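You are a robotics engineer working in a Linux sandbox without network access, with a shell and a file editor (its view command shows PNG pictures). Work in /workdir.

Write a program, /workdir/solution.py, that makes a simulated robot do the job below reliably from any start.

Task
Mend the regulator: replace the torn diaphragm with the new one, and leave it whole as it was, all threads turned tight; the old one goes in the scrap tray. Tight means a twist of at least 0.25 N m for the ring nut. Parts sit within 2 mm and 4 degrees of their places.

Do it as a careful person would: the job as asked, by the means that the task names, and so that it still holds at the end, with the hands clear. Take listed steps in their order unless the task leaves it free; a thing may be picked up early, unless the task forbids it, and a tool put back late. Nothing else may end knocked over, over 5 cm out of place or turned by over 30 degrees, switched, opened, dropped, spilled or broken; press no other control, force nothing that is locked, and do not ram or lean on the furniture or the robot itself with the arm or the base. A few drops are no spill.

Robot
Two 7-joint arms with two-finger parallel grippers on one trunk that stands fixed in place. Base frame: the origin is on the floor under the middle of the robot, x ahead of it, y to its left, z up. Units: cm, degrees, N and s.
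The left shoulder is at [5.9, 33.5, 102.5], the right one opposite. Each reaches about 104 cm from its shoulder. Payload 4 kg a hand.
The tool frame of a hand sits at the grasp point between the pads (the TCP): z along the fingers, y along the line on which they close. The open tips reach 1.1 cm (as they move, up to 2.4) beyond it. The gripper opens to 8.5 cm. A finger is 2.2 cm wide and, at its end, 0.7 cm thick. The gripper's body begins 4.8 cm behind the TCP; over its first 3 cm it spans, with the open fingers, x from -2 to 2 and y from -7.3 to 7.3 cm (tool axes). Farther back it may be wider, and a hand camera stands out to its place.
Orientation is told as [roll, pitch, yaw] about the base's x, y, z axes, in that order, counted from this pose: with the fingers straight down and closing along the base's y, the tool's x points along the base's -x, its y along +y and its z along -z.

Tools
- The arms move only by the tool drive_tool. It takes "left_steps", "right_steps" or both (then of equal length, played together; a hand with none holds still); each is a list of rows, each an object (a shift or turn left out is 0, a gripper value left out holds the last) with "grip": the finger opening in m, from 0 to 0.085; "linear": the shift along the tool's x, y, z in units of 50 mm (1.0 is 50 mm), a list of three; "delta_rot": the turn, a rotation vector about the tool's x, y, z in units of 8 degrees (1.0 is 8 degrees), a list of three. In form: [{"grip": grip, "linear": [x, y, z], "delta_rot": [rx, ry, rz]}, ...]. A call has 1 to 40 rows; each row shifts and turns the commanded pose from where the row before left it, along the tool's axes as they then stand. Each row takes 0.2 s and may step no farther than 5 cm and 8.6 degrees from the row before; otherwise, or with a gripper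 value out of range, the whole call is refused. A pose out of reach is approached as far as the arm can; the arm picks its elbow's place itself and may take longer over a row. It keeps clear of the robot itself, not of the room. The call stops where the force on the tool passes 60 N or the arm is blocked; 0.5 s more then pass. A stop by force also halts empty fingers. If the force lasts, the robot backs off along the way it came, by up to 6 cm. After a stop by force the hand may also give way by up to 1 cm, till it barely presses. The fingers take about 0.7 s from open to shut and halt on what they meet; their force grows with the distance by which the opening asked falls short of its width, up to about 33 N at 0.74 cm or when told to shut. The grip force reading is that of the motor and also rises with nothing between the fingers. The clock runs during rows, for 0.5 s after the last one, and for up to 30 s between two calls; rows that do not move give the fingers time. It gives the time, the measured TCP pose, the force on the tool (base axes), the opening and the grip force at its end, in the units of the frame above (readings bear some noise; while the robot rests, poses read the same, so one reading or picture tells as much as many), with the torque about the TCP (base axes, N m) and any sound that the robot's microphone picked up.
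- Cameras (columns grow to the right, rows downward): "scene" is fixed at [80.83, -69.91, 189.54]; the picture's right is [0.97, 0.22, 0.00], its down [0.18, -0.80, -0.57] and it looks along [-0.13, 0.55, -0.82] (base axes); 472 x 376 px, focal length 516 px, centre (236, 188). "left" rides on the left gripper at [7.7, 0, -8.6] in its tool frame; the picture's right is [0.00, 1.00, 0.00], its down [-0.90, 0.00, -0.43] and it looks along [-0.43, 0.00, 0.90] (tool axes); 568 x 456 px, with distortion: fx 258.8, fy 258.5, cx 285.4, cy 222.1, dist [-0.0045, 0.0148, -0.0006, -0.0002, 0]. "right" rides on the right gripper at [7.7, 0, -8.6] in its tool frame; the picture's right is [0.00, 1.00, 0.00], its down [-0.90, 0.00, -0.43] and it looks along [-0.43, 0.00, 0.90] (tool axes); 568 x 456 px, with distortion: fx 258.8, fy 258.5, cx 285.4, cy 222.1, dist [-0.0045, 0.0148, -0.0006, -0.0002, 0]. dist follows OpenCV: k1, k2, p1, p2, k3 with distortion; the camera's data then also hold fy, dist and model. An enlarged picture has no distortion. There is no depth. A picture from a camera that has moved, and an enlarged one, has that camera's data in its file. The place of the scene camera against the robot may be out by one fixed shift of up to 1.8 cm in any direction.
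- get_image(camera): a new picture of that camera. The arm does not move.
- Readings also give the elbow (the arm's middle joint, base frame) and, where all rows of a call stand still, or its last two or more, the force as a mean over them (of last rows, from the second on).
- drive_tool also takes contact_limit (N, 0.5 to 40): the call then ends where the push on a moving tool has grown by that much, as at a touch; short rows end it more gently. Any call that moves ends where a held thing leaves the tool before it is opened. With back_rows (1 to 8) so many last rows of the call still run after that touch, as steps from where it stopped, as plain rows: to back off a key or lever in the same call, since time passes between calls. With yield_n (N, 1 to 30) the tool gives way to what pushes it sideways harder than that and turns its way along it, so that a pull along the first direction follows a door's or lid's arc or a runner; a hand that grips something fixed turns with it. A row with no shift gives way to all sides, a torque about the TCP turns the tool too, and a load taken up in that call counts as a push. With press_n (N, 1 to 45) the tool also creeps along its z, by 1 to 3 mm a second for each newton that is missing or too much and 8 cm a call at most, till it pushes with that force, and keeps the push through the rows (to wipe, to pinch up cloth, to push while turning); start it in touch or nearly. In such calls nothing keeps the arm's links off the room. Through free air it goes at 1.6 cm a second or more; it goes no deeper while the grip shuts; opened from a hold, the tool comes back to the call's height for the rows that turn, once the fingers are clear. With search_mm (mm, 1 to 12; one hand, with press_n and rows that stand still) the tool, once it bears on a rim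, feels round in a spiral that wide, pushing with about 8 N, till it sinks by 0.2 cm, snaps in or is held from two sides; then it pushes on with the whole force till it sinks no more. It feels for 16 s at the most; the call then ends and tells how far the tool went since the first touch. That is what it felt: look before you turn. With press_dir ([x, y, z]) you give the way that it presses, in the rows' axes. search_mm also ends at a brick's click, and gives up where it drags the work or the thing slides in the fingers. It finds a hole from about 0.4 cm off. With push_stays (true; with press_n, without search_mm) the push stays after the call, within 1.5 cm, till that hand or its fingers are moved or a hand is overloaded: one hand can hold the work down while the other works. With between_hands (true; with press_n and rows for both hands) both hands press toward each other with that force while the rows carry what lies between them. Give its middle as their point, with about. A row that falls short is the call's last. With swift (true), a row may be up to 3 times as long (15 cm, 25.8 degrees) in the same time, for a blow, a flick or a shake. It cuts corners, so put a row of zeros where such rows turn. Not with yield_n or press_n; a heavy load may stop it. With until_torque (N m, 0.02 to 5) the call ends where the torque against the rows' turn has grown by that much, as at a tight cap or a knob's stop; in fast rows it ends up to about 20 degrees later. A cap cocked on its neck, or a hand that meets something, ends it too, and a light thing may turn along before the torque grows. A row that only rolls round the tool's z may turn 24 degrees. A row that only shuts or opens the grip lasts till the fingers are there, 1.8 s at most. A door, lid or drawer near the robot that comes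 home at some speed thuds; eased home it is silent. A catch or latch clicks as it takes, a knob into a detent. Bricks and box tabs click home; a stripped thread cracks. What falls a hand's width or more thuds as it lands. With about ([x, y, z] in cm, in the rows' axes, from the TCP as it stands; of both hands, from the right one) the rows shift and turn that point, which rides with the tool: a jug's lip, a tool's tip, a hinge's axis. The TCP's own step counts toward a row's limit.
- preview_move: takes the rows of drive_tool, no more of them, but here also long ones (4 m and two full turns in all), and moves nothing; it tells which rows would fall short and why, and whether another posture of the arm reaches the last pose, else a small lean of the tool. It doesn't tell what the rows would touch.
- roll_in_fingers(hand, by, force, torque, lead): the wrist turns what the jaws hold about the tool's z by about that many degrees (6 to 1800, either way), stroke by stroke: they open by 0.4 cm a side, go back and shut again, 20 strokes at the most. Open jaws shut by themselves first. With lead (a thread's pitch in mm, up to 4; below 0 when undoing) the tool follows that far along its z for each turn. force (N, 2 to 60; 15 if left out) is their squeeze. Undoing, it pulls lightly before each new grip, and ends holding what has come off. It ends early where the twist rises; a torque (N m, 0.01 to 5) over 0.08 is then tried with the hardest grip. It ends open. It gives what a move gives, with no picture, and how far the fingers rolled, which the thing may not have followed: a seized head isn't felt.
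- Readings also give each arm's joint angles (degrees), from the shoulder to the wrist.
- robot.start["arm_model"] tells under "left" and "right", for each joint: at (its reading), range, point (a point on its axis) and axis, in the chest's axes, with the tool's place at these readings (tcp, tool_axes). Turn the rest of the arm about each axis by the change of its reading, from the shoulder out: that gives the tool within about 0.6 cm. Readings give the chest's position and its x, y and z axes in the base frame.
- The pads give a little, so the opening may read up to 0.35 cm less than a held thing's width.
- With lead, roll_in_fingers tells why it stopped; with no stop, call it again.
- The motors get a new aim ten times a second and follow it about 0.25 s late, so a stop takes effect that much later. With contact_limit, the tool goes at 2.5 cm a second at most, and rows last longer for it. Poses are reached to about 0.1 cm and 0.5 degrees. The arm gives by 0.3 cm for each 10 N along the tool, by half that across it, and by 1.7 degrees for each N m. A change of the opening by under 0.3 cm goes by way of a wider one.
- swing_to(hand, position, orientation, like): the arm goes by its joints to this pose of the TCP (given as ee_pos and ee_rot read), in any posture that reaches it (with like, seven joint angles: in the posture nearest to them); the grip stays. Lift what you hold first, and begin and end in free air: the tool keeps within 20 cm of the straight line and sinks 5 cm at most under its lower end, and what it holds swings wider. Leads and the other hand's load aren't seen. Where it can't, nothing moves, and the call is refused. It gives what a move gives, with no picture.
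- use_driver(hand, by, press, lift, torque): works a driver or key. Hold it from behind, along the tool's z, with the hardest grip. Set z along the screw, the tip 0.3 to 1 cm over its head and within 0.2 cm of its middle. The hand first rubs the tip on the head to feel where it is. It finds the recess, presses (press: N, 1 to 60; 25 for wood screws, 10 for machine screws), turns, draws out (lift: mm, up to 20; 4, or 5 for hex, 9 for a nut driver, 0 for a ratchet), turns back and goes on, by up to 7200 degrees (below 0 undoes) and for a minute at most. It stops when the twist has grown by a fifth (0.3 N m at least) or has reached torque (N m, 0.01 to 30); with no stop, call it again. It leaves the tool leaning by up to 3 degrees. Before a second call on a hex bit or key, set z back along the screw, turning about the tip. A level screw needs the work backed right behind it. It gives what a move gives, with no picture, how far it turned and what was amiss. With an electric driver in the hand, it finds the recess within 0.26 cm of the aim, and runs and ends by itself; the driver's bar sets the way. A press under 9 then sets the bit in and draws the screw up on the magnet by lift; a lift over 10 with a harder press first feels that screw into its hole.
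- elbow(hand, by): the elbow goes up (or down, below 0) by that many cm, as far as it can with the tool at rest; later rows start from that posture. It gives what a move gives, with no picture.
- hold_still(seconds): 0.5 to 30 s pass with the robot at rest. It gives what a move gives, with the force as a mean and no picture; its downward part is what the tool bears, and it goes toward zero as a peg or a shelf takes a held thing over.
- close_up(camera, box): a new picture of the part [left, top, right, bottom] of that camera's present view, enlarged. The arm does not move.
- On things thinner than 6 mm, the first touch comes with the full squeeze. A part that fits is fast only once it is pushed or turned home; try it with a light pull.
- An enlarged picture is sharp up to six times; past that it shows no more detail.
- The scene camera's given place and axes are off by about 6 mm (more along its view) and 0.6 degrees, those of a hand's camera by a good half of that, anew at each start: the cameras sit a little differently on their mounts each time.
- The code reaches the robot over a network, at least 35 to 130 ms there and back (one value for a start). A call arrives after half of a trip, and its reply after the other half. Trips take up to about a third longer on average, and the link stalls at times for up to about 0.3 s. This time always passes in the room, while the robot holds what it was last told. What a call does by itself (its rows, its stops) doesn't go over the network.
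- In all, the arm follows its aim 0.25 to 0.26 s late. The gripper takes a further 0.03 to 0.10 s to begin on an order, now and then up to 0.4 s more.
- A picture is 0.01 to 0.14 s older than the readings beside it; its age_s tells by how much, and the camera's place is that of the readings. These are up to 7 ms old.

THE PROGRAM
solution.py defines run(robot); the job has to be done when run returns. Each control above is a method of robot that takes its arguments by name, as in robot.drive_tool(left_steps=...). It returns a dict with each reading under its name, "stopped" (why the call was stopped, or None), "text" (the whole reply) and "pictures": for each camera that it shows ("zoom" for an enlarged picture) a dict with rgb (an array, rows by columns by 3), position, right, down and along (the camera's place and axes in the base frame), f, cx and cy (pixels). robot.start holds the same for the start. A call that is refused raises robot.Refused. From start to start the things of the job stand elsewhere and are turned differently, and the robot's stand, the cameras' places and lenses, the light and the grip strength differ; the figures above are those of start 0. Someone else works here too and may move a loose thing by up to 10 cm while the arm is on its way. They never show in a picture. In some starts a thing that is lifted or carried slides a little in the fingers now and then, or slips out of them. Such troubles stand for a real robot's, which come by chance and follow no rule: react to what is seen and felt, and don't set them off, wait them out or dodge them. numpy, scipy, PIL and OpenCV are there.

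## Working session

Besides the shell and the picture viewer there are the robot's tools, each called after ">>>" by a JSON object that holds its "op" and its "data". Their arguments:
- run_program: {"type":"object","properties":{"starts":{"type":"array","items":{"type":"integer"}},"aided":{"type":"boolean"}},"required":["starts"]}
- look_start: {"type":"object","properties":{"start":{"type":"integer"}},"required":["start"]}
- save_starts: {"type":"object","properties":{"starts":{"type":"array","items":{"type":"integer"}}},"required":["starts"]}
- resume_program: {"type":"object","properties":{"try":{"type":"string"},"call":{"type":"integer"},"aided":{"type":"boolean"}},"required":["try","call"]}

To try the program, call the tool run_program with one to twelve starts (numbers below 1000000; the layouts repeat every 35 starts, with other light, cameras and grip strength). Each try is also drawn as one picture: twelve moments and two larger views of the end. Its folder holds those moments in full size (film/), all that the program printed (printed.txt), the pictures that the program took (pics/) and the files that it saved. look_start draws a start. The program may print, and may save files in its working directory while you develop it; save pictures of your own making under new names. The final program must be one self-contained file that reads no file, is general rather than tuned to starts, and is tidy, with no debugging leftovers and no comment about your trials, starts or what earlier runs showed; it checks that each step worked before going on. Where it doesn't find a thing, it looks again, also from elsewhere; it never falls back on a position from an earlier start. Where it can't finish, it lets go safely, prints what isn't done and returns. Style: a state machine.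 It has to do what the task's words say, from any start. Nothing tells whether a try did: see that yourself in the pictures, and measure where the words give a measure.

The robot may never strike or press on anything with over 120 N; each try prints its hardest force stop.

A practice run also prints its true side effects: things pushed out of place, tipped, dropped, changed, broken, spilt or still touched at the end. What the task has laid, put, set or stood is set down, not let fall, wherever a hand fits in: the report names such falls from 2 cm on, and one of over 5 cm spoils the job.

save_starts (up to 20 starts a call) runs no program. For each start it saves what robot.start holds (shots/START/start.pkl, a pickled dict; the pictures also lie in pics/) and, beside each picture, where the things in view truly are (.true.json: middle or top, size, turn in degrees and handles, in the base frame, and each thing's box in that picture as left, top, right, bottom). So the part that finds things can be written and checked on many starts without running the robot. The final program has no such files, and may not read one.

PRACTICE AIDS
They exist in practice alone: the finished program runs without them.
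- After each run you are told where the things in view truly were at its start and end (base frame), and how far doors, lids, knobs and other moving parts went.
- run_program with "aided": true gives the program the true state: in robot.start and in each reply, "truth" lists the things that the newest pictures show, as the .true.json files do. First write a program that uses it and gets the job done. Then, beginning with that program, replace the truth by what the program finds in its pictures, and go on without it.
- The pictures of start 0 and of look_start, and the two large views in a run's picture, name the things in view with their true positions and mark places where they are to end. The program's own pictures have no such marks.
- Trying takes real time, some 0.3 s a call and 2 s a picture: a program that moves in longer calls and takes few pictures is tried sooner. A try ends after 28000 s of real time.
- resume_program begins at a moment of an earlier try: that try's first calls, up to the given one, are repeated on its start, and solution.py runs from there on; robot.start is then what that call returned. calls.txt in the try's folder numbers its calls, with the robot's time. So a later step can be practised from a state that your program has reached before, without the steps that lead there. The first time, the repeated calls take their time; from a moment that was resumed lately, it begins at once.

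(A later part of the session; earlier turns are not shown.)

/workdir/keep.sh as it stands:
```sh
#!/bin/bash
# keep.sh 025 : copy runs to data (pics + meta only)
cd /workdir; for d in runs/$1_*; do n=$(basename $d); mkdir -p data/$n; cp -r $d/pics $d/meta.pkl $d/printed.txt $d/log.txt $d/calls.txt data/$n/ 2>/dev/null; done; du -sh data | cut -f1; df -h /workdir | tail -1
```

```bash
cd /workdir; ./keep.sh 031; ls runs/031_start0 runs/031_start0/pics | head -50; cat runs/031_start0/log.txt | tail -120; wc -l dev/*.py
```

```text
345M
/dev/vda        252G  2.9G   79G   4% /
runs/031_start0:
calls.txt
film
film.png
log.txt
meta.pkl
pics
printed.txt
solution.py

runs/031_start0/pics:
000_left.json
000_left.png
000_right.json
000_right.png
000_scene.json
000_scene.png
001_scene.json
001_scene.png
007_right.json
007_right.png
010_right.json
010_right.png
014_zoom.json
014_zoom.png
015_right.json
015_right.png
019_zoom.json
019_zoom.png
023_zoom.json
023_zoom.png
024_right.json
024_right.png
028_zoom.json
028_zoom.png
031_zoom.json
031_zoom.png
035_zoom.json
035_zoom.png
036_right.json
036_right.png
039_zoom.json
039_zoom.png
094_zoom.json
094_zoom.png
115_right.json
115_right.png
117_right.json
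117_right.png
120_zoom.json
0 SURVEY 
    fit#6 ring nut 2 q 0.75 d [-0.23  0.08  0.29] tilt 0.0 err [-0.04 -0.02 -0.05] 
    fit#13 ring nut 7 q 0.76 d [0.01 0.   0.1 ] tilt 0.0 err [-0.03 -0.02  0.05] [ 0.03  0.14 -0.21  0.34 -0.09 -0.26]
45 UNSCREW 
141 LAY_ASIDE ring nut
    drop right [70.27 -5.12 74.05] slant -0 lean 0 twist 133
    lower -0.03
    fit#14 ring nut 1 q 0.94 d [0.03 0.03 0.  ] tilt 0.0 err [-0.01 -0.01  0.05] 
154 LAY_ASIDE bonnet
  SABOTAGE bonnet tilt 90
    drop right [ 65.27 -10.12  74.05] slant 70 lean 20 twist 69
  (sabotage) the bonnet is not in the fingers
181 SEARCH bonnet
    fit#19 bonnet 3 q 0.46 d [ 0.04 -0.09 -0.02] tilt 99.8  
    fit#19 bonnet 1 q 0.57 d [-0.    0.02  0.01] tilt 99.8  
    fit#19 bonnet 1 q 0.42 d [ 0.01 -0.01 -0.  ] tilt 99.8  
    fit#19 bonnet 1 q 0.47 d [-0.    0.01 -0.  ] tilt 99.8  
    fit#19 bonnet 3 q 0.27 d [-0.34 -0.06 -0.72] tilt 77.7  
    fit#19 bonnet 3 q 0.46 d [ 0.04 -0.09 -0.02] tilt 99.8  
    fit#19 bonnet 1 q 0.58 d [-0.    0.02  0.01] tilt 99.8  
    fit#19 bonnet 1 q 0.43 d [ 0.01 -0.01 -0.  ] tilt 99.8  
    fit#19 bonnet 1 q 0.46 d [-0.    0.01 -0.  ] tilt 99.8  
    fit#19 bonnet 3 q 0.25 d [-0.35 -0.06 -0.74] tilt 77.4  
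  LOCATE#19 bonnet at [ 65.7  -10.79  74.55] -> (array([ 65.19, -10.76,  75.79]), 'tilt 100') true ([65.2, -10.7, 75.8], 100) 3.1s
204 LAY_ASIDE bonnet
    fit#29 bonnet 7 q 0.56 d [-0.03  0.01  0.04] tilt 100.0  [-0.02  0.28  0.37 -0.56 -0.17  0.19]
    drop left [ 65.27 -10.12  74.05] slant 70 lean 70 twist 66
    lower -0.08
    fit#30 bonnet 1 q 0.76 d [-0.13 -0.04  0.  ] tilt 0.0 err [-0.1  -0.09  0.05] 
265 LAY_ASIDE spring
  SABOTAGE spring tilt 85
    drop left [64.27  0.88 74.05] slant 60 lean 25 twist -106
  (sabotage) the spring is not in the fingers
289 SEARCH spring
   ! 309.5 ['left hand out of reach, approached as far as the arm can: row 6 (row 6: joint 7 at its end (1 is at the should']
SEARCH: the arm did not get there
310 SEARCH spring
   ! 310.3 ['left hand out of reach, approached as far as the arm can: row 1 (row 1: joint 7 at its end (1 is at the should']
SEARCH: the arm did not get there
310 SEARCH spring
   ! 311.1 ['left hand out of reach, approached as far as the arm can: row 1 (row 1: joint 7 at its end (1 is at the should']
   ! 312.0 ['left hand out of reach, approached as far as the arm can: row 1 (row 1: joint 7 at its end (1 is at the should']
Not done: the new diaphragm is not in its place; the spring is not in its place; the bonnet is not in its place; the ring nut is not in its place; the torn diaphragm is not in the scrap tray; the ring nut is not tightened
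cpu 26
   184 dev/aided1.py
   197 dev/aided2.py
   218 dev/bench.py
   147 dev/camera.py
     8 dev/data.py
    17 dev/droptest.py
    21 dev/e1.py
    38 dev/e2.py
   236 dev/edges.py
   225 dev/find.py
   345 dev/hand.py
    30 dev/instest.py
   454 dev/job.py
    56 dev/lib0.py
   225 dev/motion.py
    30 dev/off.py
    70 dev/probe.py
    20 dev/shapes.py
    13 dev/stages.py
   112 dev/stray.py
    33 dev/tumble.py
    65 dev/tv.py
  2744 total
```

```bash
cd /workdir; cat dev/motion.py dev/hand.py
```

```text
"""Mend the regulator: take it apart, swap the diaphragm, put it together and tighten the nut."""
from collections import Counter
from dataclasses import dataclass, field
from enum import Enum, auto
from functools import cache, cached_property
from itertools import combinations, compress, product
from typing import NamedTuple

import cv2
import numpy as np
from scipy.ndimage import gaussian_filter1d
from scipy.spatial.transform import Rotation

UP = np.array([0.0, 0.0, 1.0])


# ---------------------------------------------------------------- geometry

def unit(v):
    v = np.asarray(v, float)
    return v / (np.linalg.norm(v, axis=-1, keepdims=True) + 1e-12)


def wrap(deg):
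    return (deg + 180.0) % 360.0 - 180.0


def towards(deg):
    return np.array([np.cos(np.radians(deg)), np.sin(np.radians(deg)), 0.0])


def bearing(v):
    return float(np.degrees(np.arctan2(v[1], v[0])))


def flat(v):
    return np.array([v[0], v[1], 0.0])


def span(v):
    """Length of the horizontal part of v."""
    return float(np.hypot(v[0], v[1]))


def angle(a, b):
    return float(np.degrees(np.arccos(np.clip(unit(a) @ unit(b), -1.0, 1.0))))


def turned(rotvec_deg):
    return Rotation.from_rotvec(rotvec_deg, degrees=True).as_matrix()


def rotvec(matrix):
    return Rotation.from_matrix(matrix).as_rotvec(degrees=True)


def swing(a, b):
    """The shortest turn that takes direction a to direction b, as a rotation vector."""
    return unit(np.cross(a, b)) * angle(a, b)


def tool_axes(heading, lean=0.0):
    """Fingers down with the camera on the side of `heading`; the tips lean to that side."""
    return turned(UP * heading) @ turned([0.0, -lean, 0.0]) @ np.diag([1.0, -1.0, -1.0])


def split_axes(axes):
    """A tool's axes as its swing away from straight down and its heading."""
    away = swing(-UP, axes[:, 2])
    return away, bearing((turned(away).T @ axes)[:, 0])


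def tip_reach(gap):
    """How far the finger tips stand beyond the TCP at this opening."""
    return 2.4 - 1.3 * (gap / 8.5) ** 2


# ---------------------------------------------------------------- the arms

class Trouble(Exception):
    """A step did not work out; the state machine looks again and decides what comes next."""


class Link:
    """The robot together with its newest readings."""

    def __init__(self, robot):
        self.robot = robot
        self.now = dict(robot.start)

    def call(self, control, **arguments):
        try:
            reply = getattr(self.robot, control)(**arguments)
        except self.robot.Refused as refusal:
            raise Trouble(f"{control} was refused: {refusal}") from None
        self.now.update(reply)
        return reply


class Arm:
    """One arm: keeps track of its commanded pose and turns poses into rows."""

    def __init__(self, link, side):
        self.link, self.side = link, side
        model = link.now["arm_model"][side]
        joints = np.array(model["point"])
        self.shoulder = np.array(link.now["chest position"]) + [*joints[0][:2], joints[1][2]]
        self.hand_length = np.linalg.norm(model["tcp"] - joints[5])
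        self.length = (np.linalg.norm(joints[3] - joints[1])
                       + np.linalg.norm(joints[5] - joints[3]))
        self.wrist_sign = np.sign(model["axis"][6][2])
        self.aim, self.aim_axes = self.position, self.axes
        self.in_free_air = True

    def reading(self, name):
        return np.array(self.link.now[f"{self.side}_{name}"], float)

    @property
    def position(self):
        return self.reading("ee_pos")

    @property
    def axes(self):
        turn = Rotation.from_euler("xyz", self.reading("ee_rot"), degrees=True)
        return turn.as_matrix() @ np.diag([-1.0, 1.0, -1.0])

    @property
    def gap(self):
        return float(self.reading("finger_gap"))

    def azimuth(self, point):
        return bearing(point - self.shoulder)

    def twist(self, point, axes):
        """The last joint's angle, roughly, with the tool at this pose."""
        return wrap(split_axes(axes)[1] - self.azimuth(point))

    def spare_reach(self, point, axes):
        wrist = point - self.hand_length * axes[..., 2]
        return self.length - 1.5 - np.linalg.norm(wrist - self.shoulder, axis=-1)

    def drawn_in(self, point, axes):
        """The point, moved level towards the shoulder as far as it lies out of reach."""
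        wrist = point - self.hand_length * axes[:, 2] - self.shoulder
        farthest = np.sqrt(max((self.length - 1.5) ** 2 - wrist[2] ** 2, 0.0))
        return point - unit(flat(wrist)) * max(span(wrist) - farthest, 0.0)

    def present_twist(self):
        joint = self.wrist_sign * self.reading("joint angles")[6]
        return joint + wrap(self.twist(self.aim, self.aim_axes) - joint)

    def sweep(self, point, axes):
        """Poses on the straight way to a pose, both ends too; the wrist keeps off its end stop."""
        away0, heading0 = split_axes(self.aim_axes)
        away1 = split_axes(axes)[0]
        change = (self.twist(point, axes) - self.present_twist()
                  + wrap(self.azimuth(point) - self.azimuth(self.aim)))
        count = 2 + int(np.linalg.norm(point - self.aim) / 0.6
                        + (abs(change) + np.linalg.norm(away1 - away0)) / 10.0)
        return [(self.aim + s * (point - self.aim),
                 turned(away0 + s * (away1 - away0)) @ tool_axes(heading0 + s * change))
                for s in np.linspace(0.0, 1.0, count)]

    def move(self, point, axes=None, pace=3.0, grip=None, **options):
        """Go straight to a pose; tells whether the arm got there without a stop."""
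        point = np.asarray(point, float)
        poses = [(point, self.aim_axes)] if axes is None else self.sweep(point, axes)
        return self.follow(poses, pace, grip, **options)

    def shift(self, by, **options):
        return self.move(self.aim + by, **options)

    def follow(self, poses, pace=3.0, grip=None, spin=8.0, **options):
        """Run along a list of poses in rows of at most `pace` cm and `spin` degrees."""
        poses = [(self.aim, self.aim_axes)] + list(poses)
        cost = np.cumsum([0.0] + [
            max(np.linalg.norm(b[0] - a[0]) / pace,
                np.linalg.norm(rotvec(a[1].T @ b[1])) / spin, 1e-9)
            for a, b in zip(poses, poses[1:])])
        count = int(np.ceil(cost[-1]))
        stations = []
        for s in np.arange(1, count + 1) * cost[-1] / count:
            i = min(int(np.searchsorted(cost, s)), len(poses) - 1)
            (p0, a0), (p1, a1) = poses[i - 1], poses[i]
            share = (s - cost[i - 1]) / (cost[i] - cost[i - 1])
            stations.append((p0 + share * (p1 - p0), a0 @ turned(share * rotvec(a0.T @ a1))))
        return all(self.drive(stations[i:i + 40], grip, **options)
                   for i in range(0, count, 40))

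    def drive(self, stations, grip=None, **options):
        rows, (point, axes) = [], (self.aim, self.aim_axes)
        for next_point, next_axes in stations:
            rows.append({"linear": (axes.T @ (next_point - point) / 5.0).round(6).tolist(),
                         "delta_rot": (rotvec(axes.T @ next_axes) / 8.0).round(6).tolist()})
            point, axes = next_point, next_axes
        if grip is not None:
            rows[0]["grip"] = float(np.clip(grip, 0.0, 8.5)) / 100.0
        reply = self.link.call("drive_tool", **{f"{self.side}_steps": rows}, **options)
        arrived = not reply["stopped"] and "out of reach" not in reply["text"]
        if arrived:
            self.aim, self.aim_axes = point, axes
            if np.linalg.norm(self.reading("ft_force")) < 2.0 and self.in_free_air:
                self.trim_aim()
        elif "on the row's line" in (reply["stopped"] or ""):
            way = unit(point - self.aim)
            self.aim = self.aim + way * (way @ (self.position - self.aim))
            if np.linalg.norm(rotvec(axes.T @ self.aim_axes)) > 0.01:
                self.aim, self.aim_axes = self.position, self.axes
        else:
            self.aim, self.aim_axes = self.position, self.axes
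        return arrived

        self.drive([(self.aim, self.aim_axes)], opening)

    def force(self, rows=4):
        """The mean force on the resting tool."""
        self.link.call("drive_tool", **{f"{self.side}_steps": [{}] * rows})
        return self.reading("mean force")

    def trim_aim(self):
        """In free air the measured pose scatters round the commanded one: lean towards it."""
        miss, skew = self.position - self.aim, rotvec(self.axes @ self.aim_axes.T)
        self.aim = self.aim + miss * (0.15 if np.linalg.norm(miss) < 0.16 else 0.7)
        self.aim_axes = turned(skew * (0.15 if np.linalg.norm(skew) < 0.6 else 0.7)) @ self.aim_axes


# ---------------------------------------------------------------- a hand at work

LEANS = (-30.0, 72.0)   # how far the tool may lean with a part in it
FINGER_PLAY = 1.6       # how much wider than a part the fingers open round it
OPEN = 8.5
MOST_TWIST = 135.0      # of the wrist, either way
GIVE = 0.03             # cm that the arm gives for each newton along the tool
SLIDE = 1.0             # how far a part may sink in the fingers unnoticed
HOVER = SLIDE + 0.9     # how high a part is brought over the place where it is to go


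def hand_spheres(gap):
    """The fingers, the gripper's body, its camera and the wrist as (x, y, z, radius)."""
    tip, half = tip_reach(gap), gap / 2
    side = [(x, half + y, tip - z, 0.0) for x in (-1.1, 0.0, 1.1)
            for y, z in ((0.05, 0.0), (0.7, 0.0), (0.05, 1.2), (1.5, 1.2), (0.05, 2.4), (1.9, 2.4))]
    side += [(0.0, half + 1.3, tip - 4.4, 1.5), (0.0, 5.3, -6.4, 2.2), (0.0, 1.8, -7.0, 2.2),
             (8.2, 3.5, -9.8, 2.4)]
    middle = [(8.2, 0.0, -9.8, 2.4), (0.0, 0.0, -9.8, 4.0)]
    middle += [(0.0, 0.0, -z, 5.0) for z in (14.0, 19.0, 25.0, 31.0)]
    return np.vstack([side, np.multiply(side, [1, -1, 1, 1]), middle])


class Grasp(NamedTuple):
    """Where the tool goes to take a part: its offset from the part's base, and its axes."""
    part: Part
    width: float
    offset: np.ndarray
    axes: np.ndarray

    @property
    def point(self):
        return self.part.pose.base + self.offset

    @property
    def hold(self):
        return Hold(self.part, self.width, self.part.pose.seen_from(self.point, self.axes))


@dataclass
class Hold:
    """A part between the fingers: its pose in the tool's frame, and how far pictures err on it."""
    part: Part
    width: float
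    pose: Pose
    bias: np.ndarray = field(default_factory=lambda: np.zeros(3))

    @property
    def slant(self):
        """The lean of the tool at which the part is upright."""
        return float(np.degrees(np.arctan2(self.pose.axis[0], -self.pose.axis[2])))

    @property
    def skin(self):
        """Points all over the part, in the tool's frame."""
        along = self.pose.at(np.linspace(0.0, self.part.shape.height, 3)[:, None])
        return np.vstack([*Body(self.part.shape, self.pose).hulls(), along])

    def tool_point(self, goal, axes):
        """Where the tool is when the part's lowest point is at the goal's height, right over it."""
        middle = axes @ self.pose.at(self.part.shape.height / 2)
        return goal - flat(middle) - UP * (self.skin @ axes[2]).min()


class Hand(Arm):
    """An arm with its gripper and camera, moving among the things on the bench."""

    def __init__(self, link, side, bench):
        super().__init__(link, side)
        self.bench, self.camera = bench, Camera(link, self)
        self.start_height = self.position[2]
        self.hold = None

    # ------------------------------------------------------------ planning

    def room(self, poses, gap, hold=None, care=1.0, bulk_only=False):
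        """For each pose of the tool, how far the hand keeps off everything."""
        spheres = hand_spheres(gap)
        if bulk_only:
            spheres = spheres[spheres[:, 3] > 0]
        points = np.array([point + spheres[:, :3] @ axes.T for point, axes in poses])
        return (self.bench.room(points, hold and hold.part, care) - spheres[:, 3]).min(1)

    def workable(self, poses, hold, care):
        """At which poses the hand can open and shut round the part, back off and lift it."""
        points, axes = (np.array(column) for column in zip(*poses))
        behind = list(zip(points - 3.0 * axes[..., 2], axes))
        good = np.all([self.spare_reach(points + UP * lift, axes) > care for lift in (0.0, 7.0)], 0)
        for stage, gap in ((poses, hold.width), (poses, hold.width + FINGER_PLAY),
                           (behind, hold.width + FINGER_PLAY)):
            if good.any():
                good &= self.room(stage, gap, hold, care) > 0
        return [pose for pose in compress(poses, good) if abs(self.twist(*pose)) < MOST_TWIST]

    def grasps(self, part, slant, care):
        """The ways to take a part with the tool at this slant to its axis, the deepest first."""
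        found = []
        for grip, (rise, back) in product(part.grips, ((0, 0), (0.3, 0), (0, 0.3), (0.3, 0.3),
                                                       (0.6, 0), (0, 0.6))):
            poses = []
            for turn in range(0, 360, 15):
                axes = part.pose.frame @ tool_axes(turn, slant)
                depth = grip.depth - back - tip_reach(grip.width)
                poses.append((part.pose.at(grip.height + rise) + depth * axes[:, 2], axes))
            hold = Hold(part, grip.width, part.pose.seen_from(*poses[0]))
            spheres = hand_spheres(grip.width)
            if np.min(Body(part.shape, hold.pose).distance(spheres[:, :3]) - spheres[:, 3]) < 0.07:
                continue
            poses = self.workable(poses, hold, care)
            if poses:
                room = np.minimum(self.room(poses, OPEN, hold, bulk_only=True), 2.5)
                cost = [abs(self.twist(*pose)) / 60 + angle(pose[1][:, 2], -UP) / 10 for pose in poses]
                point, axes = poses[np.argmin(cost - room)]
                found.append(Grasp(part, grip.width, point - part.pose.base, axes))
        return found

    def set_down_pose(self, hold, goals, tilt, care):
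        """The first goal at which the part can be let go with this tilt, and the tool's axes."""
        heading, lean = split_axes(self.aim_axes)[1], hold.slant - tilt
        if not LEANS[0] <= lean <= LEANS[1]:
            return None
        for goal in goals:
            twist = self.present_twist() - wrap(self.azimuth(goal) - self.azimuth(self.aim))
            turns = [turn for turn in range(-330, 331, 15) if abs(twist + turn) < 180]
            choices = [tool_axes(heading + turn, lean) for turn in sorted(turns, key=abs)]
            poses = [(hold.tool_point(goal, axes), axes) for axes in choices]
            for _, axes in self.workable(poses, hold, care):
                if abs(tilt) <= hold.part.topples or self.can_raise(goal, axes, hold):
                    return goal, axes
        return None

    def can_raise(self, goal, axes, hold):
        """Whether a part that is laid down there leaves room to be taken again and stood up."""
        pose = goal + UP * 3.0, tool_axes(bearing(axes @ hold.pose.axis), -25.0)
        return (abs(self.twist(*pose)) < 120 and self.spare_reach(pose[0] + UP * 7.0, pose[1]) > 2.0
                and self.room([pose], OPEN, hold, bulk_only=True)[0] > 1.0)

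    # ------------------------------------------------------------ moving

    def go(self, poses, pace=3.0, grip=None, **options):
        """Follow the poses; a load that stirs in the fingers is checked, and carried on."""
        for _ in range(5):
            arrived = self.follow(poses, pace, grip, **options)
            stirred = "left the tool" in (self.link.now["stopped"] or "")
            self.check_hold()
            if arrived or not stirred:
                return arrived
            nearest = np.argmin([np.linalg.norm(point - self.aim) + angle(axes[:, 0], self.aim_axes[:, 0]) / 8
                                 for point, axes in poses])
            poses = poses[min(nearest + 1, len(poses) - 1):]
        return False

    def clearance(self, poses, grip):
        """For each pose, the room that the hand has, and the part in it even if it slides."""
        rooms = [self.room(poses, gap, self.hold) for gap in {self.gap, grip or self.gap}]
        if self.hold:
            skin = self.hold.skin
            points = np.array([point + skin @ axes.T for point, axes in poses])
            rooms += [self.bench.room(points - UP * sunk, self.hold.part).min(1)
                      for sunk in (0.0, SLIDE)]
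        return np.min(rooms, 0)

    def arc(self, point, axes, grip, pace, slope):
        """The way to a pose, raised wherever it must be to clear everything; loads stay low."""
        way = self.sweep(point, axes)
        heights = np.linspace(self.aim[2], point[2], len(way))
        along = np.linspace(0.0, span(point - self.aim), len(way))
        if self.hold:
            heights[1:-1] = heights.min() + np.minimum(along, along[::-1])[1:-1].clip(0, 8) / 2

        def poses(indices):
            return [(self.drawn_in(flat(way[i][0]) + UP * heights[i], way[i][1]), way[i][1])
                    for i in indices]
        tight = np.arange(len(way))
        while len(tight := tight[self.clearance(poses(tight), grip) < 0.7]):
            heights[tight] += 0.4
            if heights.max() > self.bench.table + 70.0:
                raise Trouble("there is no clear way")
        apart = np.maximum(np.abs(along[:, None] - along) - 0.6 * pace, 0.0)
        heights = (heights - slope * apart).max(1)
        return poses(range(len(way)))

    def travel(self, point, axes, grip=None):
        """Go straight up, over to the pose and down to it."""
        pace, slope = (1.5, 2.0) if self.hold else (3.0, 0.5)
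        arc = self.arc(point, axes, grip, pace, slope)
        for leg, speed, opening in ((arc[:1], 0.7 * pace, None), (arc[1:], pace, grip),
                                    ([(point, axes)], 0.7 * pace, None)):
            needed = leg[-1] is arc[-1] or np.linalg.norm(leg[-1][0] - self.aim) > 0.05
            if needed and not self.go(leg, speed, opening):
                raise Trouble("the arm did not get there")

    def stand_off(self, point, axes):
        """Bring the open hand as near to a pose as is clear and within reach."""
        for lift in np.arange(0.0, 30.0):
            pose = self.drawn_in(point + UP * lift, axes), axes
            if self.room([pose], OPEN)[0] > 1.0:
                break
        self.travel(*pose, grip=OPEN)

    def look_at(self, point, twist, lean, distance):
        """Have the point in view, this far beyond the open fingers."""
        axes = tool_axes(self.azimuth(point) + twist, lean)
        self.stand_off(point - distance * axes[:, 2], axes)

    def look_down_on(self, point, heading, height):
        """Have the camera straight over the point."""
        poses = [(point + UP * height - axes @ self.camera.offset, axes)
                 for axes in (tool_axes(heading + turn, 15.0) for turn in range(0, 360, 30))]
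        poses = [pose for pose in poses if abs(self.twist(*pose)) < MOST_TWIST]
        cost = [max(-self.spare_reach(*pose), 0.0) + abs(wrap(split_axes(pose[1])[1] - heading)) / 180
                for pose in poses]
        self.stand_off(*poses[np.argmin(cost - np.minimum(self.room(poses, OPEN), 1.0))])

    def withdraw(self):
        """Open the fingers a little, if they are round something, and back away."""
        width = self.hold.width if self.hold else self.gap
        self.hold, self.in_free_air = None, True
        if width < OPEN - FINGER_PLAY:
            self.set_grip(width + FINGER_PLAY)
        self.move(self.drawn_in(self.aim - 4.5 * self.aim_axes[:, 2], self.aim_axes), pace=1.5)

    def park(self):
        """Go up and out of the way, in front of the own shoulder."""
        point = flat(self.shoulder) + [32.0, 0.0, self.start_height + 3.0]
        axes = tool_axes(np.copysign(90.0, self.present_twist()))
        self.move(self.drawn_in(flat(self.aim) + UP * point[2], self.aim_axes))
        self.move(point, axes)

    # ------------------------------------------------------------ holding

    def grips(self, width):
        return abs(self.gap - width) < 0.35 and self.reading("gripper_force") > 8.0

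    def check_hold(self):
        if self.hold and not self.grips(self.hold.width):
            self.force()
            if not self.grips(self.hold.width):
                part = self.hold.part
                self.bench.lose(part, self.held_pose().base)
                self.withdraw()
                raise Trouble(f"the {part.name} is not in the fingers")

    def held_pose(self):
        return self.hold.pose.carried_to(self.position, self.axes)

    def take(self, grasp):
        """Close in on a part from the pose behind it, and grip it."""
        behind = grasp.point - 3.0 * grasp.axes[:, 2]
        if not (self.move(behind, grasp.axes, pace=2.0, grip=grasp.width + FINGER_PLAY)
                and self.move(grasp.point, pace=0.8, contact_limit=8.0)):
            self.bench.lose(grasp.part, grasp.part.pose.base)
            self.withdraw()
            raise Trouble(f"the fingers met something on the way to the {grasp.part.name}")
        self.set_grip(0.0)
        pose = grasp.part.pose.seen_from(self.position, self.axes)
        self.hold = Hold(grasp.part, grasp.width, Pose(pose.base * [1, 0, 1], pose.axis))
        self.check_hold()
        self.bench.lift_out(grasp.part)

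    def sight_hold(self):
        """By how much the held part shows off the place where it is thought to be (tool's axes)."""
        part, guess = self.hold.part, self.held_pose()
        if part is self.bench.spring:  # its coils look alike at any height
            return self.hold.bias
        view = self.camera.close(guess.at(part.shape.height / 2), 3.5)
        shifts = [0.08 * unit(flat(self.axes[:, 0])), 0.03 * self.axes[:, 1], 0.5 * UP]
        pose, agreement = fit_shape([view], part.shape, guess, shifts,
                                    others=self.bench.occluders(part))
        return (pose.base - guess.base) @ self.axes if agreement > 0.45 else self.hold.bias

    def note_hold(self):
        """Look at a part that was just gripped, to have something to compare with."""
        self.hold.bias = self.sight_hold().clip(-0.3, 0.3)

    def follow_slide(self):
        self.hold.pose.base = self.hold.pose.base + self.sight_hold() - self.hold.bias

    def height_over(self, level):
        """How far the held part's lowest point is over this level."""
        return self.position[2] + (self.hold.skin @ self.axes[2]).min() - level

    def lower(self, level, overshoot=0.5):
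        """Lower the part till it touches something."""
        self.in_free_air = False
        way = [(self.aim - UP * (self.height_over(level) + overshoot), self.aim_axes)]
        if self.go(way, 0.3, contact_limit=3.5):
            raise Trouble(f"the {self.hold.part.name} found nothing to rest on")

    def set_down(self, goal, axes):
        """Carry the part over a goal on the table or in the tray and let it go there."""
        part = self.hold.part
        self.travel(self.hold.tool_point(goal + UP * HOVER, axes), axes)
        self.lower(goal[2], 1.2)
        if self.height_over(goal[2]) > 1.5:
            self.bench.map.block(goal, part.shape.radius + 2.0)
            raise Trouble(f"something is in the way of the {part.name}")
        pose = self.held_pose()
        part.last_seen = flat(pose.base) + UP * goal[2]
        if pose.tilt < 20.0:
            part.pose = Pose(part.last_seen)
        self.withdraw()

    def press(self, rows, **options):
        """Push the part straight down for a while, the way that the options say."""
        self.link.call("drive_tool", **{f"{self.side}_steps": [{}] * rows}, press_n=6.0,
                       press_dir=(-UP @ self.aim_axes).round(4).tolist(), **options)
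        self.aim = self.position - UP * GIVE * self.reading("ft_force")[2]
        self.aim_axes = self.axes
        self.check_hold()

    def is_down(self, level, slack):
        """Whether the part is down at this level; it may seem too high only for having slid."""
        if self.height_over(level) > slack:
            self.follow_slide()
        return self.height_over(level) < slack

    def insert(self, axes):
        """Carry the part over the regulator, feel it into its place and let it go."""
        part = self.hold.part
        goal = self.bench.fitted_pose(part).base
        ready = flat(goal) + UP * (self.bench.top() + HOVER)
        self.travel(self.hold.tool_point(ready, axes), axes)
        self.follow_slide()
        self.go([(flat(self.hold.tool_point(ready, axes)) + UP * self.aim[2], axes)], 0.5)
        self.lower(goal[2])
        if not self.is_down(goal[2], part.slack / 2):
            for rows, options in ((18, {"yield_n": 1.0}), (3, {"search_mm": 3.5}),
                                  (3, {"search_mm": 5.0})):
                self.press(rows, **options)
                if self.is_down(goal[2], part.slack):
                    break
            else:
                self.bench.in_doubt = True
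                raise Trouble(f"the {part.name} does not go in")
        self.bench.put_in(part)
        self.withdraw()

    def roll(self, degrees, rise=0.0, spin=8.0, **options):
        """Turn the upright tool about its own axis, anticlockwise from above."""
        shares = np.linspace(0.0, 1.0, int(abs(degrees) // 20) + 2)[1:]
        return self.follow([(self.aim + UP * rise * share, turned(UP * degrees * share) @ self.aim_axes)
                            for share in shares], spin=spin, **options)
```

```bash
cd /workdir; cat dev/job.py
```

```text
# ---------------------------------------------------------------- the job

LEVEL = np.eye(3)[:2]
SLANTS = (*range(0, 50, 5), *range(50, 170, 10), *range(-70, -140, -10))
ROUND = ((0, 30, 14), (-65, -10, 6), (-130, 0, 12), (0, 0, 5), (65, 0, 6), (130, 0, 12), (90, 25, 6))
NEAR_SIDES, FAR_SIDES = ((-120, -5), (0, 20), (120, -5)), ((-45, 40), (0, 25), (45, 40))
STROKE = 280.0       # degrees that the wrist turns the nut with one grip
TIGHT_TWIST = 0.3    # N m; a little over what is asked
MOST_VISITS = 10


class State(Enum):
    SURVEY = auto()
    SEARCH = auto()
    RECHECK = auto()
    FIND_TRAY = auto()
    UNSCREW = auto()
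    LAY_ASIDE = auto()
    SCRAP = auto()
    FIT = auto()
    TIGHTEN = auto()
    CHECK = auto()
    DONE = auto()


class Job:
    """The state machine. After each state the next is chosen from what is then known."""

    def __init__(self, robot):
        self.link, self.bench = Link(robot), Bench()
        self.hands = [Hand(self.link, side, self.bench) for side in ("left", "right")]
        self.hand = None
        self.tight = self.jammed = self.checked = False

    def run(self):
        visits, failed = Counter(), []
        while (step := self.next_step())[0] is not State.DONE:
            state, part = step
            visits[step] += 1
            if visits[step] > MOST_VISITS or failed[-2:] == [step, step]:
                break
            try:
                getattr(self, state.name.lower())(*([part] if part else []))
                failed.clear()
            except (Trouble, ValueError, cv2.error) as trouble:
                print(f"{state.name}: {trouble}")
                failed.append(step)
        self.finish()

    def next_step(self):
        """The next state, and the part that it deals with."""
        bench, stack = self.bench, self.bench.stack
        if bench.map is None:
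            return State.SURVEY, None
        if self.hand.hold:
            return State.LAY_ASIDE, self.hand.hold.part
        for part in bench.parts:
            if part.pose is None:
                return State.SEARCH, part
        if bench.tray is None:
            return State.FIND_TRAY, None
        for part in reversed(bench.whole):
            if part not in stack and not bench.stands_free(part):
                return State.LAY_ASIDE, part
        if bench.old not in stack and not bench.in_tray(bench.old):
            return State.SCRAP, None
        if bench.in_doubt and stack:
            return State.RECHECK, stack[-1]
        if self.jammed or stack != bench.whole[:len(stack)]:
            if stack[-1] is bench.nut:
                return State.UNSCREW, None
            return (State.SCRAP, None) if stack[-1] is bench.old else (State.LAY_ASIDE, stack[-1])
        if stack != bench.whole:
            return State.FIT, bench.whole[len(stack)]
        if not self.tight:
            return State.TIGHTEN, None
        return (State.DONE if self.checked else State.CHECK), None

    def finish(self):
        """Let go safely, take the hand away and tell what is left undone."""
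        bench, hand = self.bench, self.hand
        try:
            if hand and hand.hold:
                hand.go([(flat(hand.aim) + UP * bench.table, hand.aim_axes)], 0.5, contact_limit=3.5)
                hand.withdraw()
            if hand:
                hand.park()
        except Trouble as trouble:
            print(trouble)
        undone = [f"the {part.name} is not in its place" for part in bench.whole
                  if part not in bench.stack]
        if not (bench.old.pose and bench.in_tray(bench.old)):
            undone.append("the torn diaphragm is not in the scrap tray")
        if not self.tight:
            undone.append("the ring nut is not tightened")
        if not (undone or self.checked):
            undone.append("the last look did not confirm the work")
        print("Not done: " + "; ".join(undone) if undone else "The regulator is mended.")

    # ------------------------------------------------------------ hands

    def nearest_hand(self, point):
        return min(self.hands, key=lambda hand: span(point - hand.shoulder))

    def use(self, hand, closely=True):
        """Work with this hand from now on; the other one keeps out of the way."""
        if hand is not self.hand:
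            for each in self.hands:
                each.aim, each.aim_axes = each.position, each.axes
                if each is not hand:
                    each.park()
            hand.aim, hand.aim_axes = hand.position, hand.axes
            self.hand = hand
        if closely and not hand.camera.measured:
            part = self.bench.bonnet if self.bench.bonnet.pose else self.bench.nut
            self.measure_mount(part.shape, part.pose, 0.05, self.bench.occluders(part))
        return hand

    def measure_mount(self, shape, pose, play, others=()):
        """Look at a round thing from all sides; that gives its pose and the camera's mount."""
        hand, close, wide = self.hand, [], []
        for twist, lean, distance in ROUND:
            hand.look_at(pose.at(shape.height), twist, lean, distance)
            close.append(hand.camera.close(pose.at(0.7 * shape.height), 3.5 + play))
            if distance > 10:
                wide.append(hand.camera.wide())
            if len(close) == 2 and play > 0.3:
                pose, play = fit_shape(close, shape, pose, play * np.eye(3))[0], 0.3
        pose, agreement = fit_shape(close, shape, pose, play * np.eye(3), others=others,
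                                    mount=hand.camera.mount)
        if agreement < 0.55:
            hand.camera.mount[:] = 0.0
            raise Trouble("the close views do not agree")
        hand.camera.measured = True
        for view in wide:
            view.remount(hand.camera.mount)
        return pose, wide

    def plan(self, part, goals, tilts):
        """A hand and a grasp with which the part can be taken and let go at one of the goals."""
        grasps = cache(lambda hand, slant, care: hand.grasps(part, slant, care))
        choices = sorted(product(self.hands, SLANTS),
                         key=lambda choice: abs(choice[1]) + 12 * (choice[0] is not self.hand))
        for care, tilt, (hand, slant) in product((1.0, 0.3), tilts, choices):
            if LEANS[0] <= slant - tilt <= LEANS[1]:
                for grasp in grasps(hand, slant, care):
                    if hand.set_down_pose(grasp.hold, goals, tilt, care):
                        return hand, grasp
        raise Trouble(f"there is no way to move the {part.name}")

    def drop(self, goals, tilts):
        """The goal and the tool's axes for the part in the hand; it is turned no more than need be."""
        for care, tilt in product((1.0, 0.3, -0.5), tilts):
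            found = self.hand.set_down_pose(self.hand.hold, goals, tilt, care)
            if found:
                return found
        raise Trouble(f"there is no way to set the {self.hand.hold.part.name} down")

    def fetch(self, part, goals, tilts):
        """Take a part, after a look from close by that shows it to be still there."""
        hand, grasp = self.plan(part, goals, tilts)
        self.use(hand)
        standing = part not in self.bench.stack and part.pose.tilt < 4.0
        behind = grasp.point - 5.5 * grasp.axes[:, 2], grasp.axes
        if standing and part is self.bench.spring:
            hand.look_down_on(part.middle, split_axes(grasp.axes)[1], 14.0)
        else:
            hand.stand_off(*behind)
        if standing:
            self.sight(part)
            if part is self.bench.spring:
                hand.stand_off(*behind)
        hand.take(grasp)

    # ------------------------------------------------------------ looking

    def sight(self, part, shifts=0.6 * LEVEL, turns=()):
        """Measure a part where it is thought to be; if it is not there, it counts as lost."""
        view = self.hand.camera.close(part.middle, part.shape.radius + 2.0)
        pose, agreement = fit_shape([view], part.shape, part.pose, shifts, turns,
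                                    self.bench.occluders(part))
        if agreement < 0.5:
            self.bench.lose(part, part.pose.base)
            raise Trouble(f"the {part.name} is not where it was")
        part.pose = pose

    def scene(self):
        return View(self.link.call("get_image", camera="scene")["pictures"]["scene"])

    def look_over(self, point, height):
        """Two wide views of a place, from left and right, with the TCP at this height."""
        hand, views = self.use(self.nearest_hand(point), closely=False), []
        azimuth = hand.azimuth(point)
        for side in (-1, 1):
            axes = tool_axes(azimuth - 12.0 * side, 32.0)
            over = flat(point) + 9.0 * side * towards(azimuth + 90.0) - 7.0 * towards(azimuth)
            hand.stand_off(over + UP * height, axes)
            views.append(hand.camera.wide())
        return views

    def look_outs(self):
        """Points that cover the space in front of both arms."""
        return [flat(hand.shoulder) + 55.0 * towards(turn) + UP * np.mean(TABLE_HEIGHTS)
                for turn in (0.0, -35.0, 35.0) for hand in self.hands]

    # ------------------------------------------------------------ states

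    def survey(self):
        """Find the regulator, the leaflet, the tray and the new diaphragm; map the table."""
        bench = self.bench
        guess, score = find_regulator([self.scene()])
        for hint in ([guess] if score > 0.5 else []) + self.look_outs():
            bench.foot = hint
            height = max(self.hands[0].start_height, hint[2] + BOARD_HEIGHT + 5.0)
            views = self.look_over(hint, height)
            foot, score = find_regulator(views)
            if score > 0.55 and span(foot - hint) > 12.0:
                views = self.look_over(foot, height)
                foot, score = find_regulator(views)
            if score > 0.55:
                break
        else:
            raise Trouble("the regulator is nowhere to be seen")
        bench.foot, bench.board = foot, find_board(raised_points(views, foot[2]), foot[2], foot)
        self.use(self.nearest_hand(foot), closely=False)
        nut, wide = self.measure_mount(WHOLE_TOP, Pose(foot + UP * NUT_TIGHT), 1.2)
        for view in views:
            view.remount(self.hand.camera.mount)
        views += wide
        bench.foot = foot = nut.base - UP * NUT_TIGHT
        bench.board = find_board(raised_points(views, foot[2]), foot[2], foot) or bench.board
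        bench.yaw, bench.map = plate_bearing(views, foot), TableMap(views, foot)
        for part in (bench.old, bench.spring, bench.bonnet, bench.nut):
            bench.put_in(part)
        bench.nut.pose = nut
        self.note_tray(views)
        bench.new.last_seen = foot
        points = bench.stray_points(bench.new, views)
        if points:
            bench.new.pose = Pose(flat(points[0]) + UP * bench.table)

    def note_tray(self, views):
        """Take the tray's place from the view that shows it best; tells whether one does."""
        held = self.hand.hold and Body(self.hand.hold.part.shape, self.hand.held_pose())
        found = []
        for view in views:
            unknown = self.bench.explained(view) | view.cover(held.hulls(0.4) if held else [])
            fit, tray = find_tray(view, self.bench.table, unknown)
            if fit > 0.8:
                corners = view.project(tray.hulls()[0])
                found.append((fit + np.mean(view.inside(corners) & ~view.lookup(unknown, corners)), tray))
        self.bench.tray = max(found, key=lambda item: item[0], default=(0.0, None))[1]
        return bool(found)

    def find_tray(self):
        """Look for the tray where the scene camera shows it, then all round the regulator."""
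        bench, scene = self.bench, self.scene()
        fit, tray = find_tray(scene, bench.table, scene.hidden)
        for point in ([tray.middle] if fit > 0.6 else []) + bench.surroundings():
            if self.note_tray(self.look_over(point, bench.table + 20.0)):
                return
        raise Trouble("the scrap tray is nowhere to be seen")

    def search(self, part):
        """Find a part that has slipped or was moved: near its last place first, then all round."""
        bench = self.bench
        if span(part.last_seen - bench.foot) < 5.0 and self.inspect(part, flat(bench.foot) + UP * bench.top()):
            return
        tried = []
        for place in [part.last_seen] + bench.surroundings():
            for point in bench.stray_points(part, self.look_over(place, bench.table + 16.0))[:4]:
                if all(span(point - other) > 3.0 for other in tried):
                    tried.append(point)
                    if self.inspect(part, point):
                        return
        raise Trouble(f"the {part.name} is nowhere to be seen")

    def recheck(self, part):
        """See whether the regulator's topmost part still sits right after a mishap near it."""
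        self.bench.lose(part, self.bench.foot)
        self.search(part)

    def look_round(self, point):
        """Close views of a place from three sides."""
        near = span(point - self.hand.shoulder) < 72.0
        hand, views = self.use(self.hand if near else self.nearest_hand(point)), []
        for twist, lean in NEAR_SIDES if span(point - hand.shoulder) < 68.0 else FAR_SIDES:
            hand.look_at(point, twist, lean, 9.0)
            views.append(hand.camera.close(point, 6.5))
        return views

    def inspect(self, part, point):
        """Tells whether the part is at or near the point, and notes how it lies."""
        bench, half = self.bench, part.shape.height / 2
        pose = locate(bench, part, self.look_round(point), point)
        if pose and span(pose.at(half) - point) > 3.5:
            pose = locate(bench, part, self.look_round(pose.at(half)), pose.at(half))
        if pose is None:
            return False
        part.pose = pose
        if bench.sits_right(part):
            bench.put_in(part)
            if part is bench.nut:
                part.pose.base[2] = min(pose.base[2], part.pose.base[2])
            return True
        bench.settle(part)
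        outward = part.pose.axis @ flat(pose.base - self.hand.shoulder) > 0
        if part is bench.spring and part.pose.tilt > 70.0 and not outward:
            part.pose = upended(part.pose, part.shape.height)  # either end may be its top
        return True

    def grip_nut(self, height, twist):
        """Bring the open hand round the nut, with the wrist at this twist, and grip it."""
        hand, nut = self.hand, self.bench.nut
        grip = nut.grips[0]
        point = self.bench.foot + UP * (height + grip.height - grip.depth + tip_reach(grip.width))
        axes = tool_axes(hand.azimuth(point) + twist)
        if span(hand.aim - point) < 0.5 and hand.aim[2] < point[2] + 1.5:
            hand.set_grip(grip.width + FINGER_PLAY)
            hand.in_free_air = True
            hand.roll(twist - hand.present_twist(), spin=22.0)
        else:
            hand.travel(point + UP * 6.0, axes, grip=grip.width + FINGER_PLAY)
        if hand.move(point, axes, pace=0.8, contact_limit=8.0):
            hand.in_free_air = False
            hand.set_grip(0.0)
        if not hand.grips(grip.width):
            self.bench.lose(nut, point)
            hand.withdraw()
            raise Trouble("the fingers did not find the ring nut")
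        nut.pose = Pose(self.bench.foot + UP * height)
        return Hold(nut, grip.width, nut.pose.seen_from(hand.aim, hand.aim_axes))

    def unscrew(self):
        """Turn the nut off stroke by stroke, with a light pull that shows when it is free."""
        bench, nut = self.bench, self.bench.nut
        hand = self.use(self.nearest_hand(bench.foot))
        bench.in_doubt, self.tight, self.jammed = self.jammed, False, False
        height = nut.pose.base[2] - bench.table
        for _ in range(7):
            hold = self.grip_nut(height, -STROKE / 2)
            hand.shift(UP * 0.1)
            hand.roll(STROKE, 0.3)
            hand.shift(UP * 0.25)
            pull = -hand.force()[2]
            if pull < 3.0 and hand.grips(hold.width) and height + 0.4 > nut.fitted_height:
                hand.hold, hand.in_free_air = hold, True
                bench.lift_out(nut)
                return
            hand.move(flat(hand.aim) + UP * hand.position[2])
            height = min(height + THREAD_PITCH * STROKE / 360.0, nut.fitted_height - 0.1)
        hand.withdraw()
        raise Trouble("the ring nut does not come off")

    def spots(self, part):
        """Free places for a part, within reach of the hand that is nearest to the regulator."""
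        hand = self.nearest_hand(self.bench.foot)
        return self.bench.free_spots(
            part, lambda points: hand.spare_reach(points + UP * 14.0, tool_axes(0.0)) > 0)

    def lay_aside(self, part):
        """Stand a part on a free spot of the table; one that has tumbled is turned up on the way."""
        spots = self.spots(part)
        if not self.hand.hold:
            self.fetch(part, spots, part.release_tilts)
        self.hand.set_down(*self.drop(spots, part.release_tilts))
        if self.bench.in_doubt:
            part.pose = None
        if part.pose:
            self.confirm(part)

    def confirm(self, part, shifts=0.6 * LEVEL, turns=()):
        """Look whether a part that was just let go is where it should be."""
        hand = self.hand
        if part is self.bench.spring:
            hand.look_down_on(part.middle, split_axes(hand.aim_axes)[1], 14.0)
        else:
            hand.stand_off(hand.aim - 2.5 * hand.aim_axes[:, 2], hand.aim_axes)
        self.sight(part, shifts, turns)

    def scrap(self):
        """Set the torn diaphragm down in the tray, wherever the tray is on arrival."""
        bench, part = self.bench, self.bench.old

        def floor():
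            return [flat(bench.tray.middle) + UP * (bench.table + TRAY_FLOOR)]
        self.fetch(part, floor(), part.release_tilts)
        hand = self.hand
        for _ in range(3):
            goal, axes = self.drop(floor(), part.release_tilts)
            hand.travel(hand.hold.tool_point(goal + UP * 5.0, axes), axes)
            if not self.note_tray([hand.camera.wide()]):
                hand.travel(hand.drawn_in(hand.aim - 12.0 * axes[:, 2], axes), axes)
                if not self.note_tray([hand.camera.wide()]):
                    raise Trouble("the scrap tray is not where it was")
            if span(floor()[0] - goal) < 1.5:
                break
        hand.set_down(*self.drop(floor(), part.release_tilts))
        if part.pose:
            self.confirm(part)

    def fit(self, part):
        """Put the next part into the regulator and see that it sits right."""
        bench = self.bench
        goal = bench.fitted_pose(part)
        self.fetch(part, [goal.base], [0])
        self.hand.note_hold()
        self.hand.insert(self.drop([goal.base], [0])[1])
        if part is bench.spring:
            self.confirm(part, 0.1 * LEVEL)
        else:
            self.confirm(part, np.diag([0.03, 0.03, 0.3]), 2.0 * LEVEL)
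        if not bench.sits_right(part):
            bench.lose(part, goal.base)
            raise Trouble(f"the {part.name} does not sit right")
        part.pose = goal

    def tighten(self):
        """Screw the nut down till the twist rises, and again at once with a fresh grip."""
        bench, nut = self.bench, self.bench.nut
        hand = self.use(self.nearest_hand(bench.foot))
        height = nut.pose.base[2] - bench.table
        for stroke in range(8):
            self.grip_nut(height, STROKE / 2)
            if stroke == 0:
                hand.shift(-UP * 0.1)
            hand.roll(-STROKE, -THREAD_PITCH * STROKE / 360.0, until_torque=TIGHT_TWIST)
            turn = STROKE / 2 - hand.present_twist()
            height = max(height - THREAD_PITCH * turn / 360.0, NUT_TIGHT)
            if "torque grew" in (self.link.now["stopped"] or ""):
                hand.roll(-15.0, spin=3.0)
                self.tight = turn < 45.0
                if self.tight:
                    break
        nut.pose = Pose(bench.foot + UP * height)
        hand.withdraw()
        self.confirm(nut, np.diag([0.03, 0.03, 0.3]))
        if not self.tight or nut.pose.base[2] > bench.table + NUT_TIGHT + 0.3:
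            self.tight, self.jammed = False, True
            raise Trouble("the ring nut did not screw home")

    def check(self):
        """A last look at the tray and at the torn diaphragm in it."""
        self.hand.look_at(self.bench.old.middle, 0.0, 30.0, 14.0)
        if not self.note_tray([self.hand.camera.wide()]):
            raise Trouble("the scrap tray is not where it was")
        self.sight(self.bench.old)
        self.checked = True


def run(robot):
    Job(robot).run()
```

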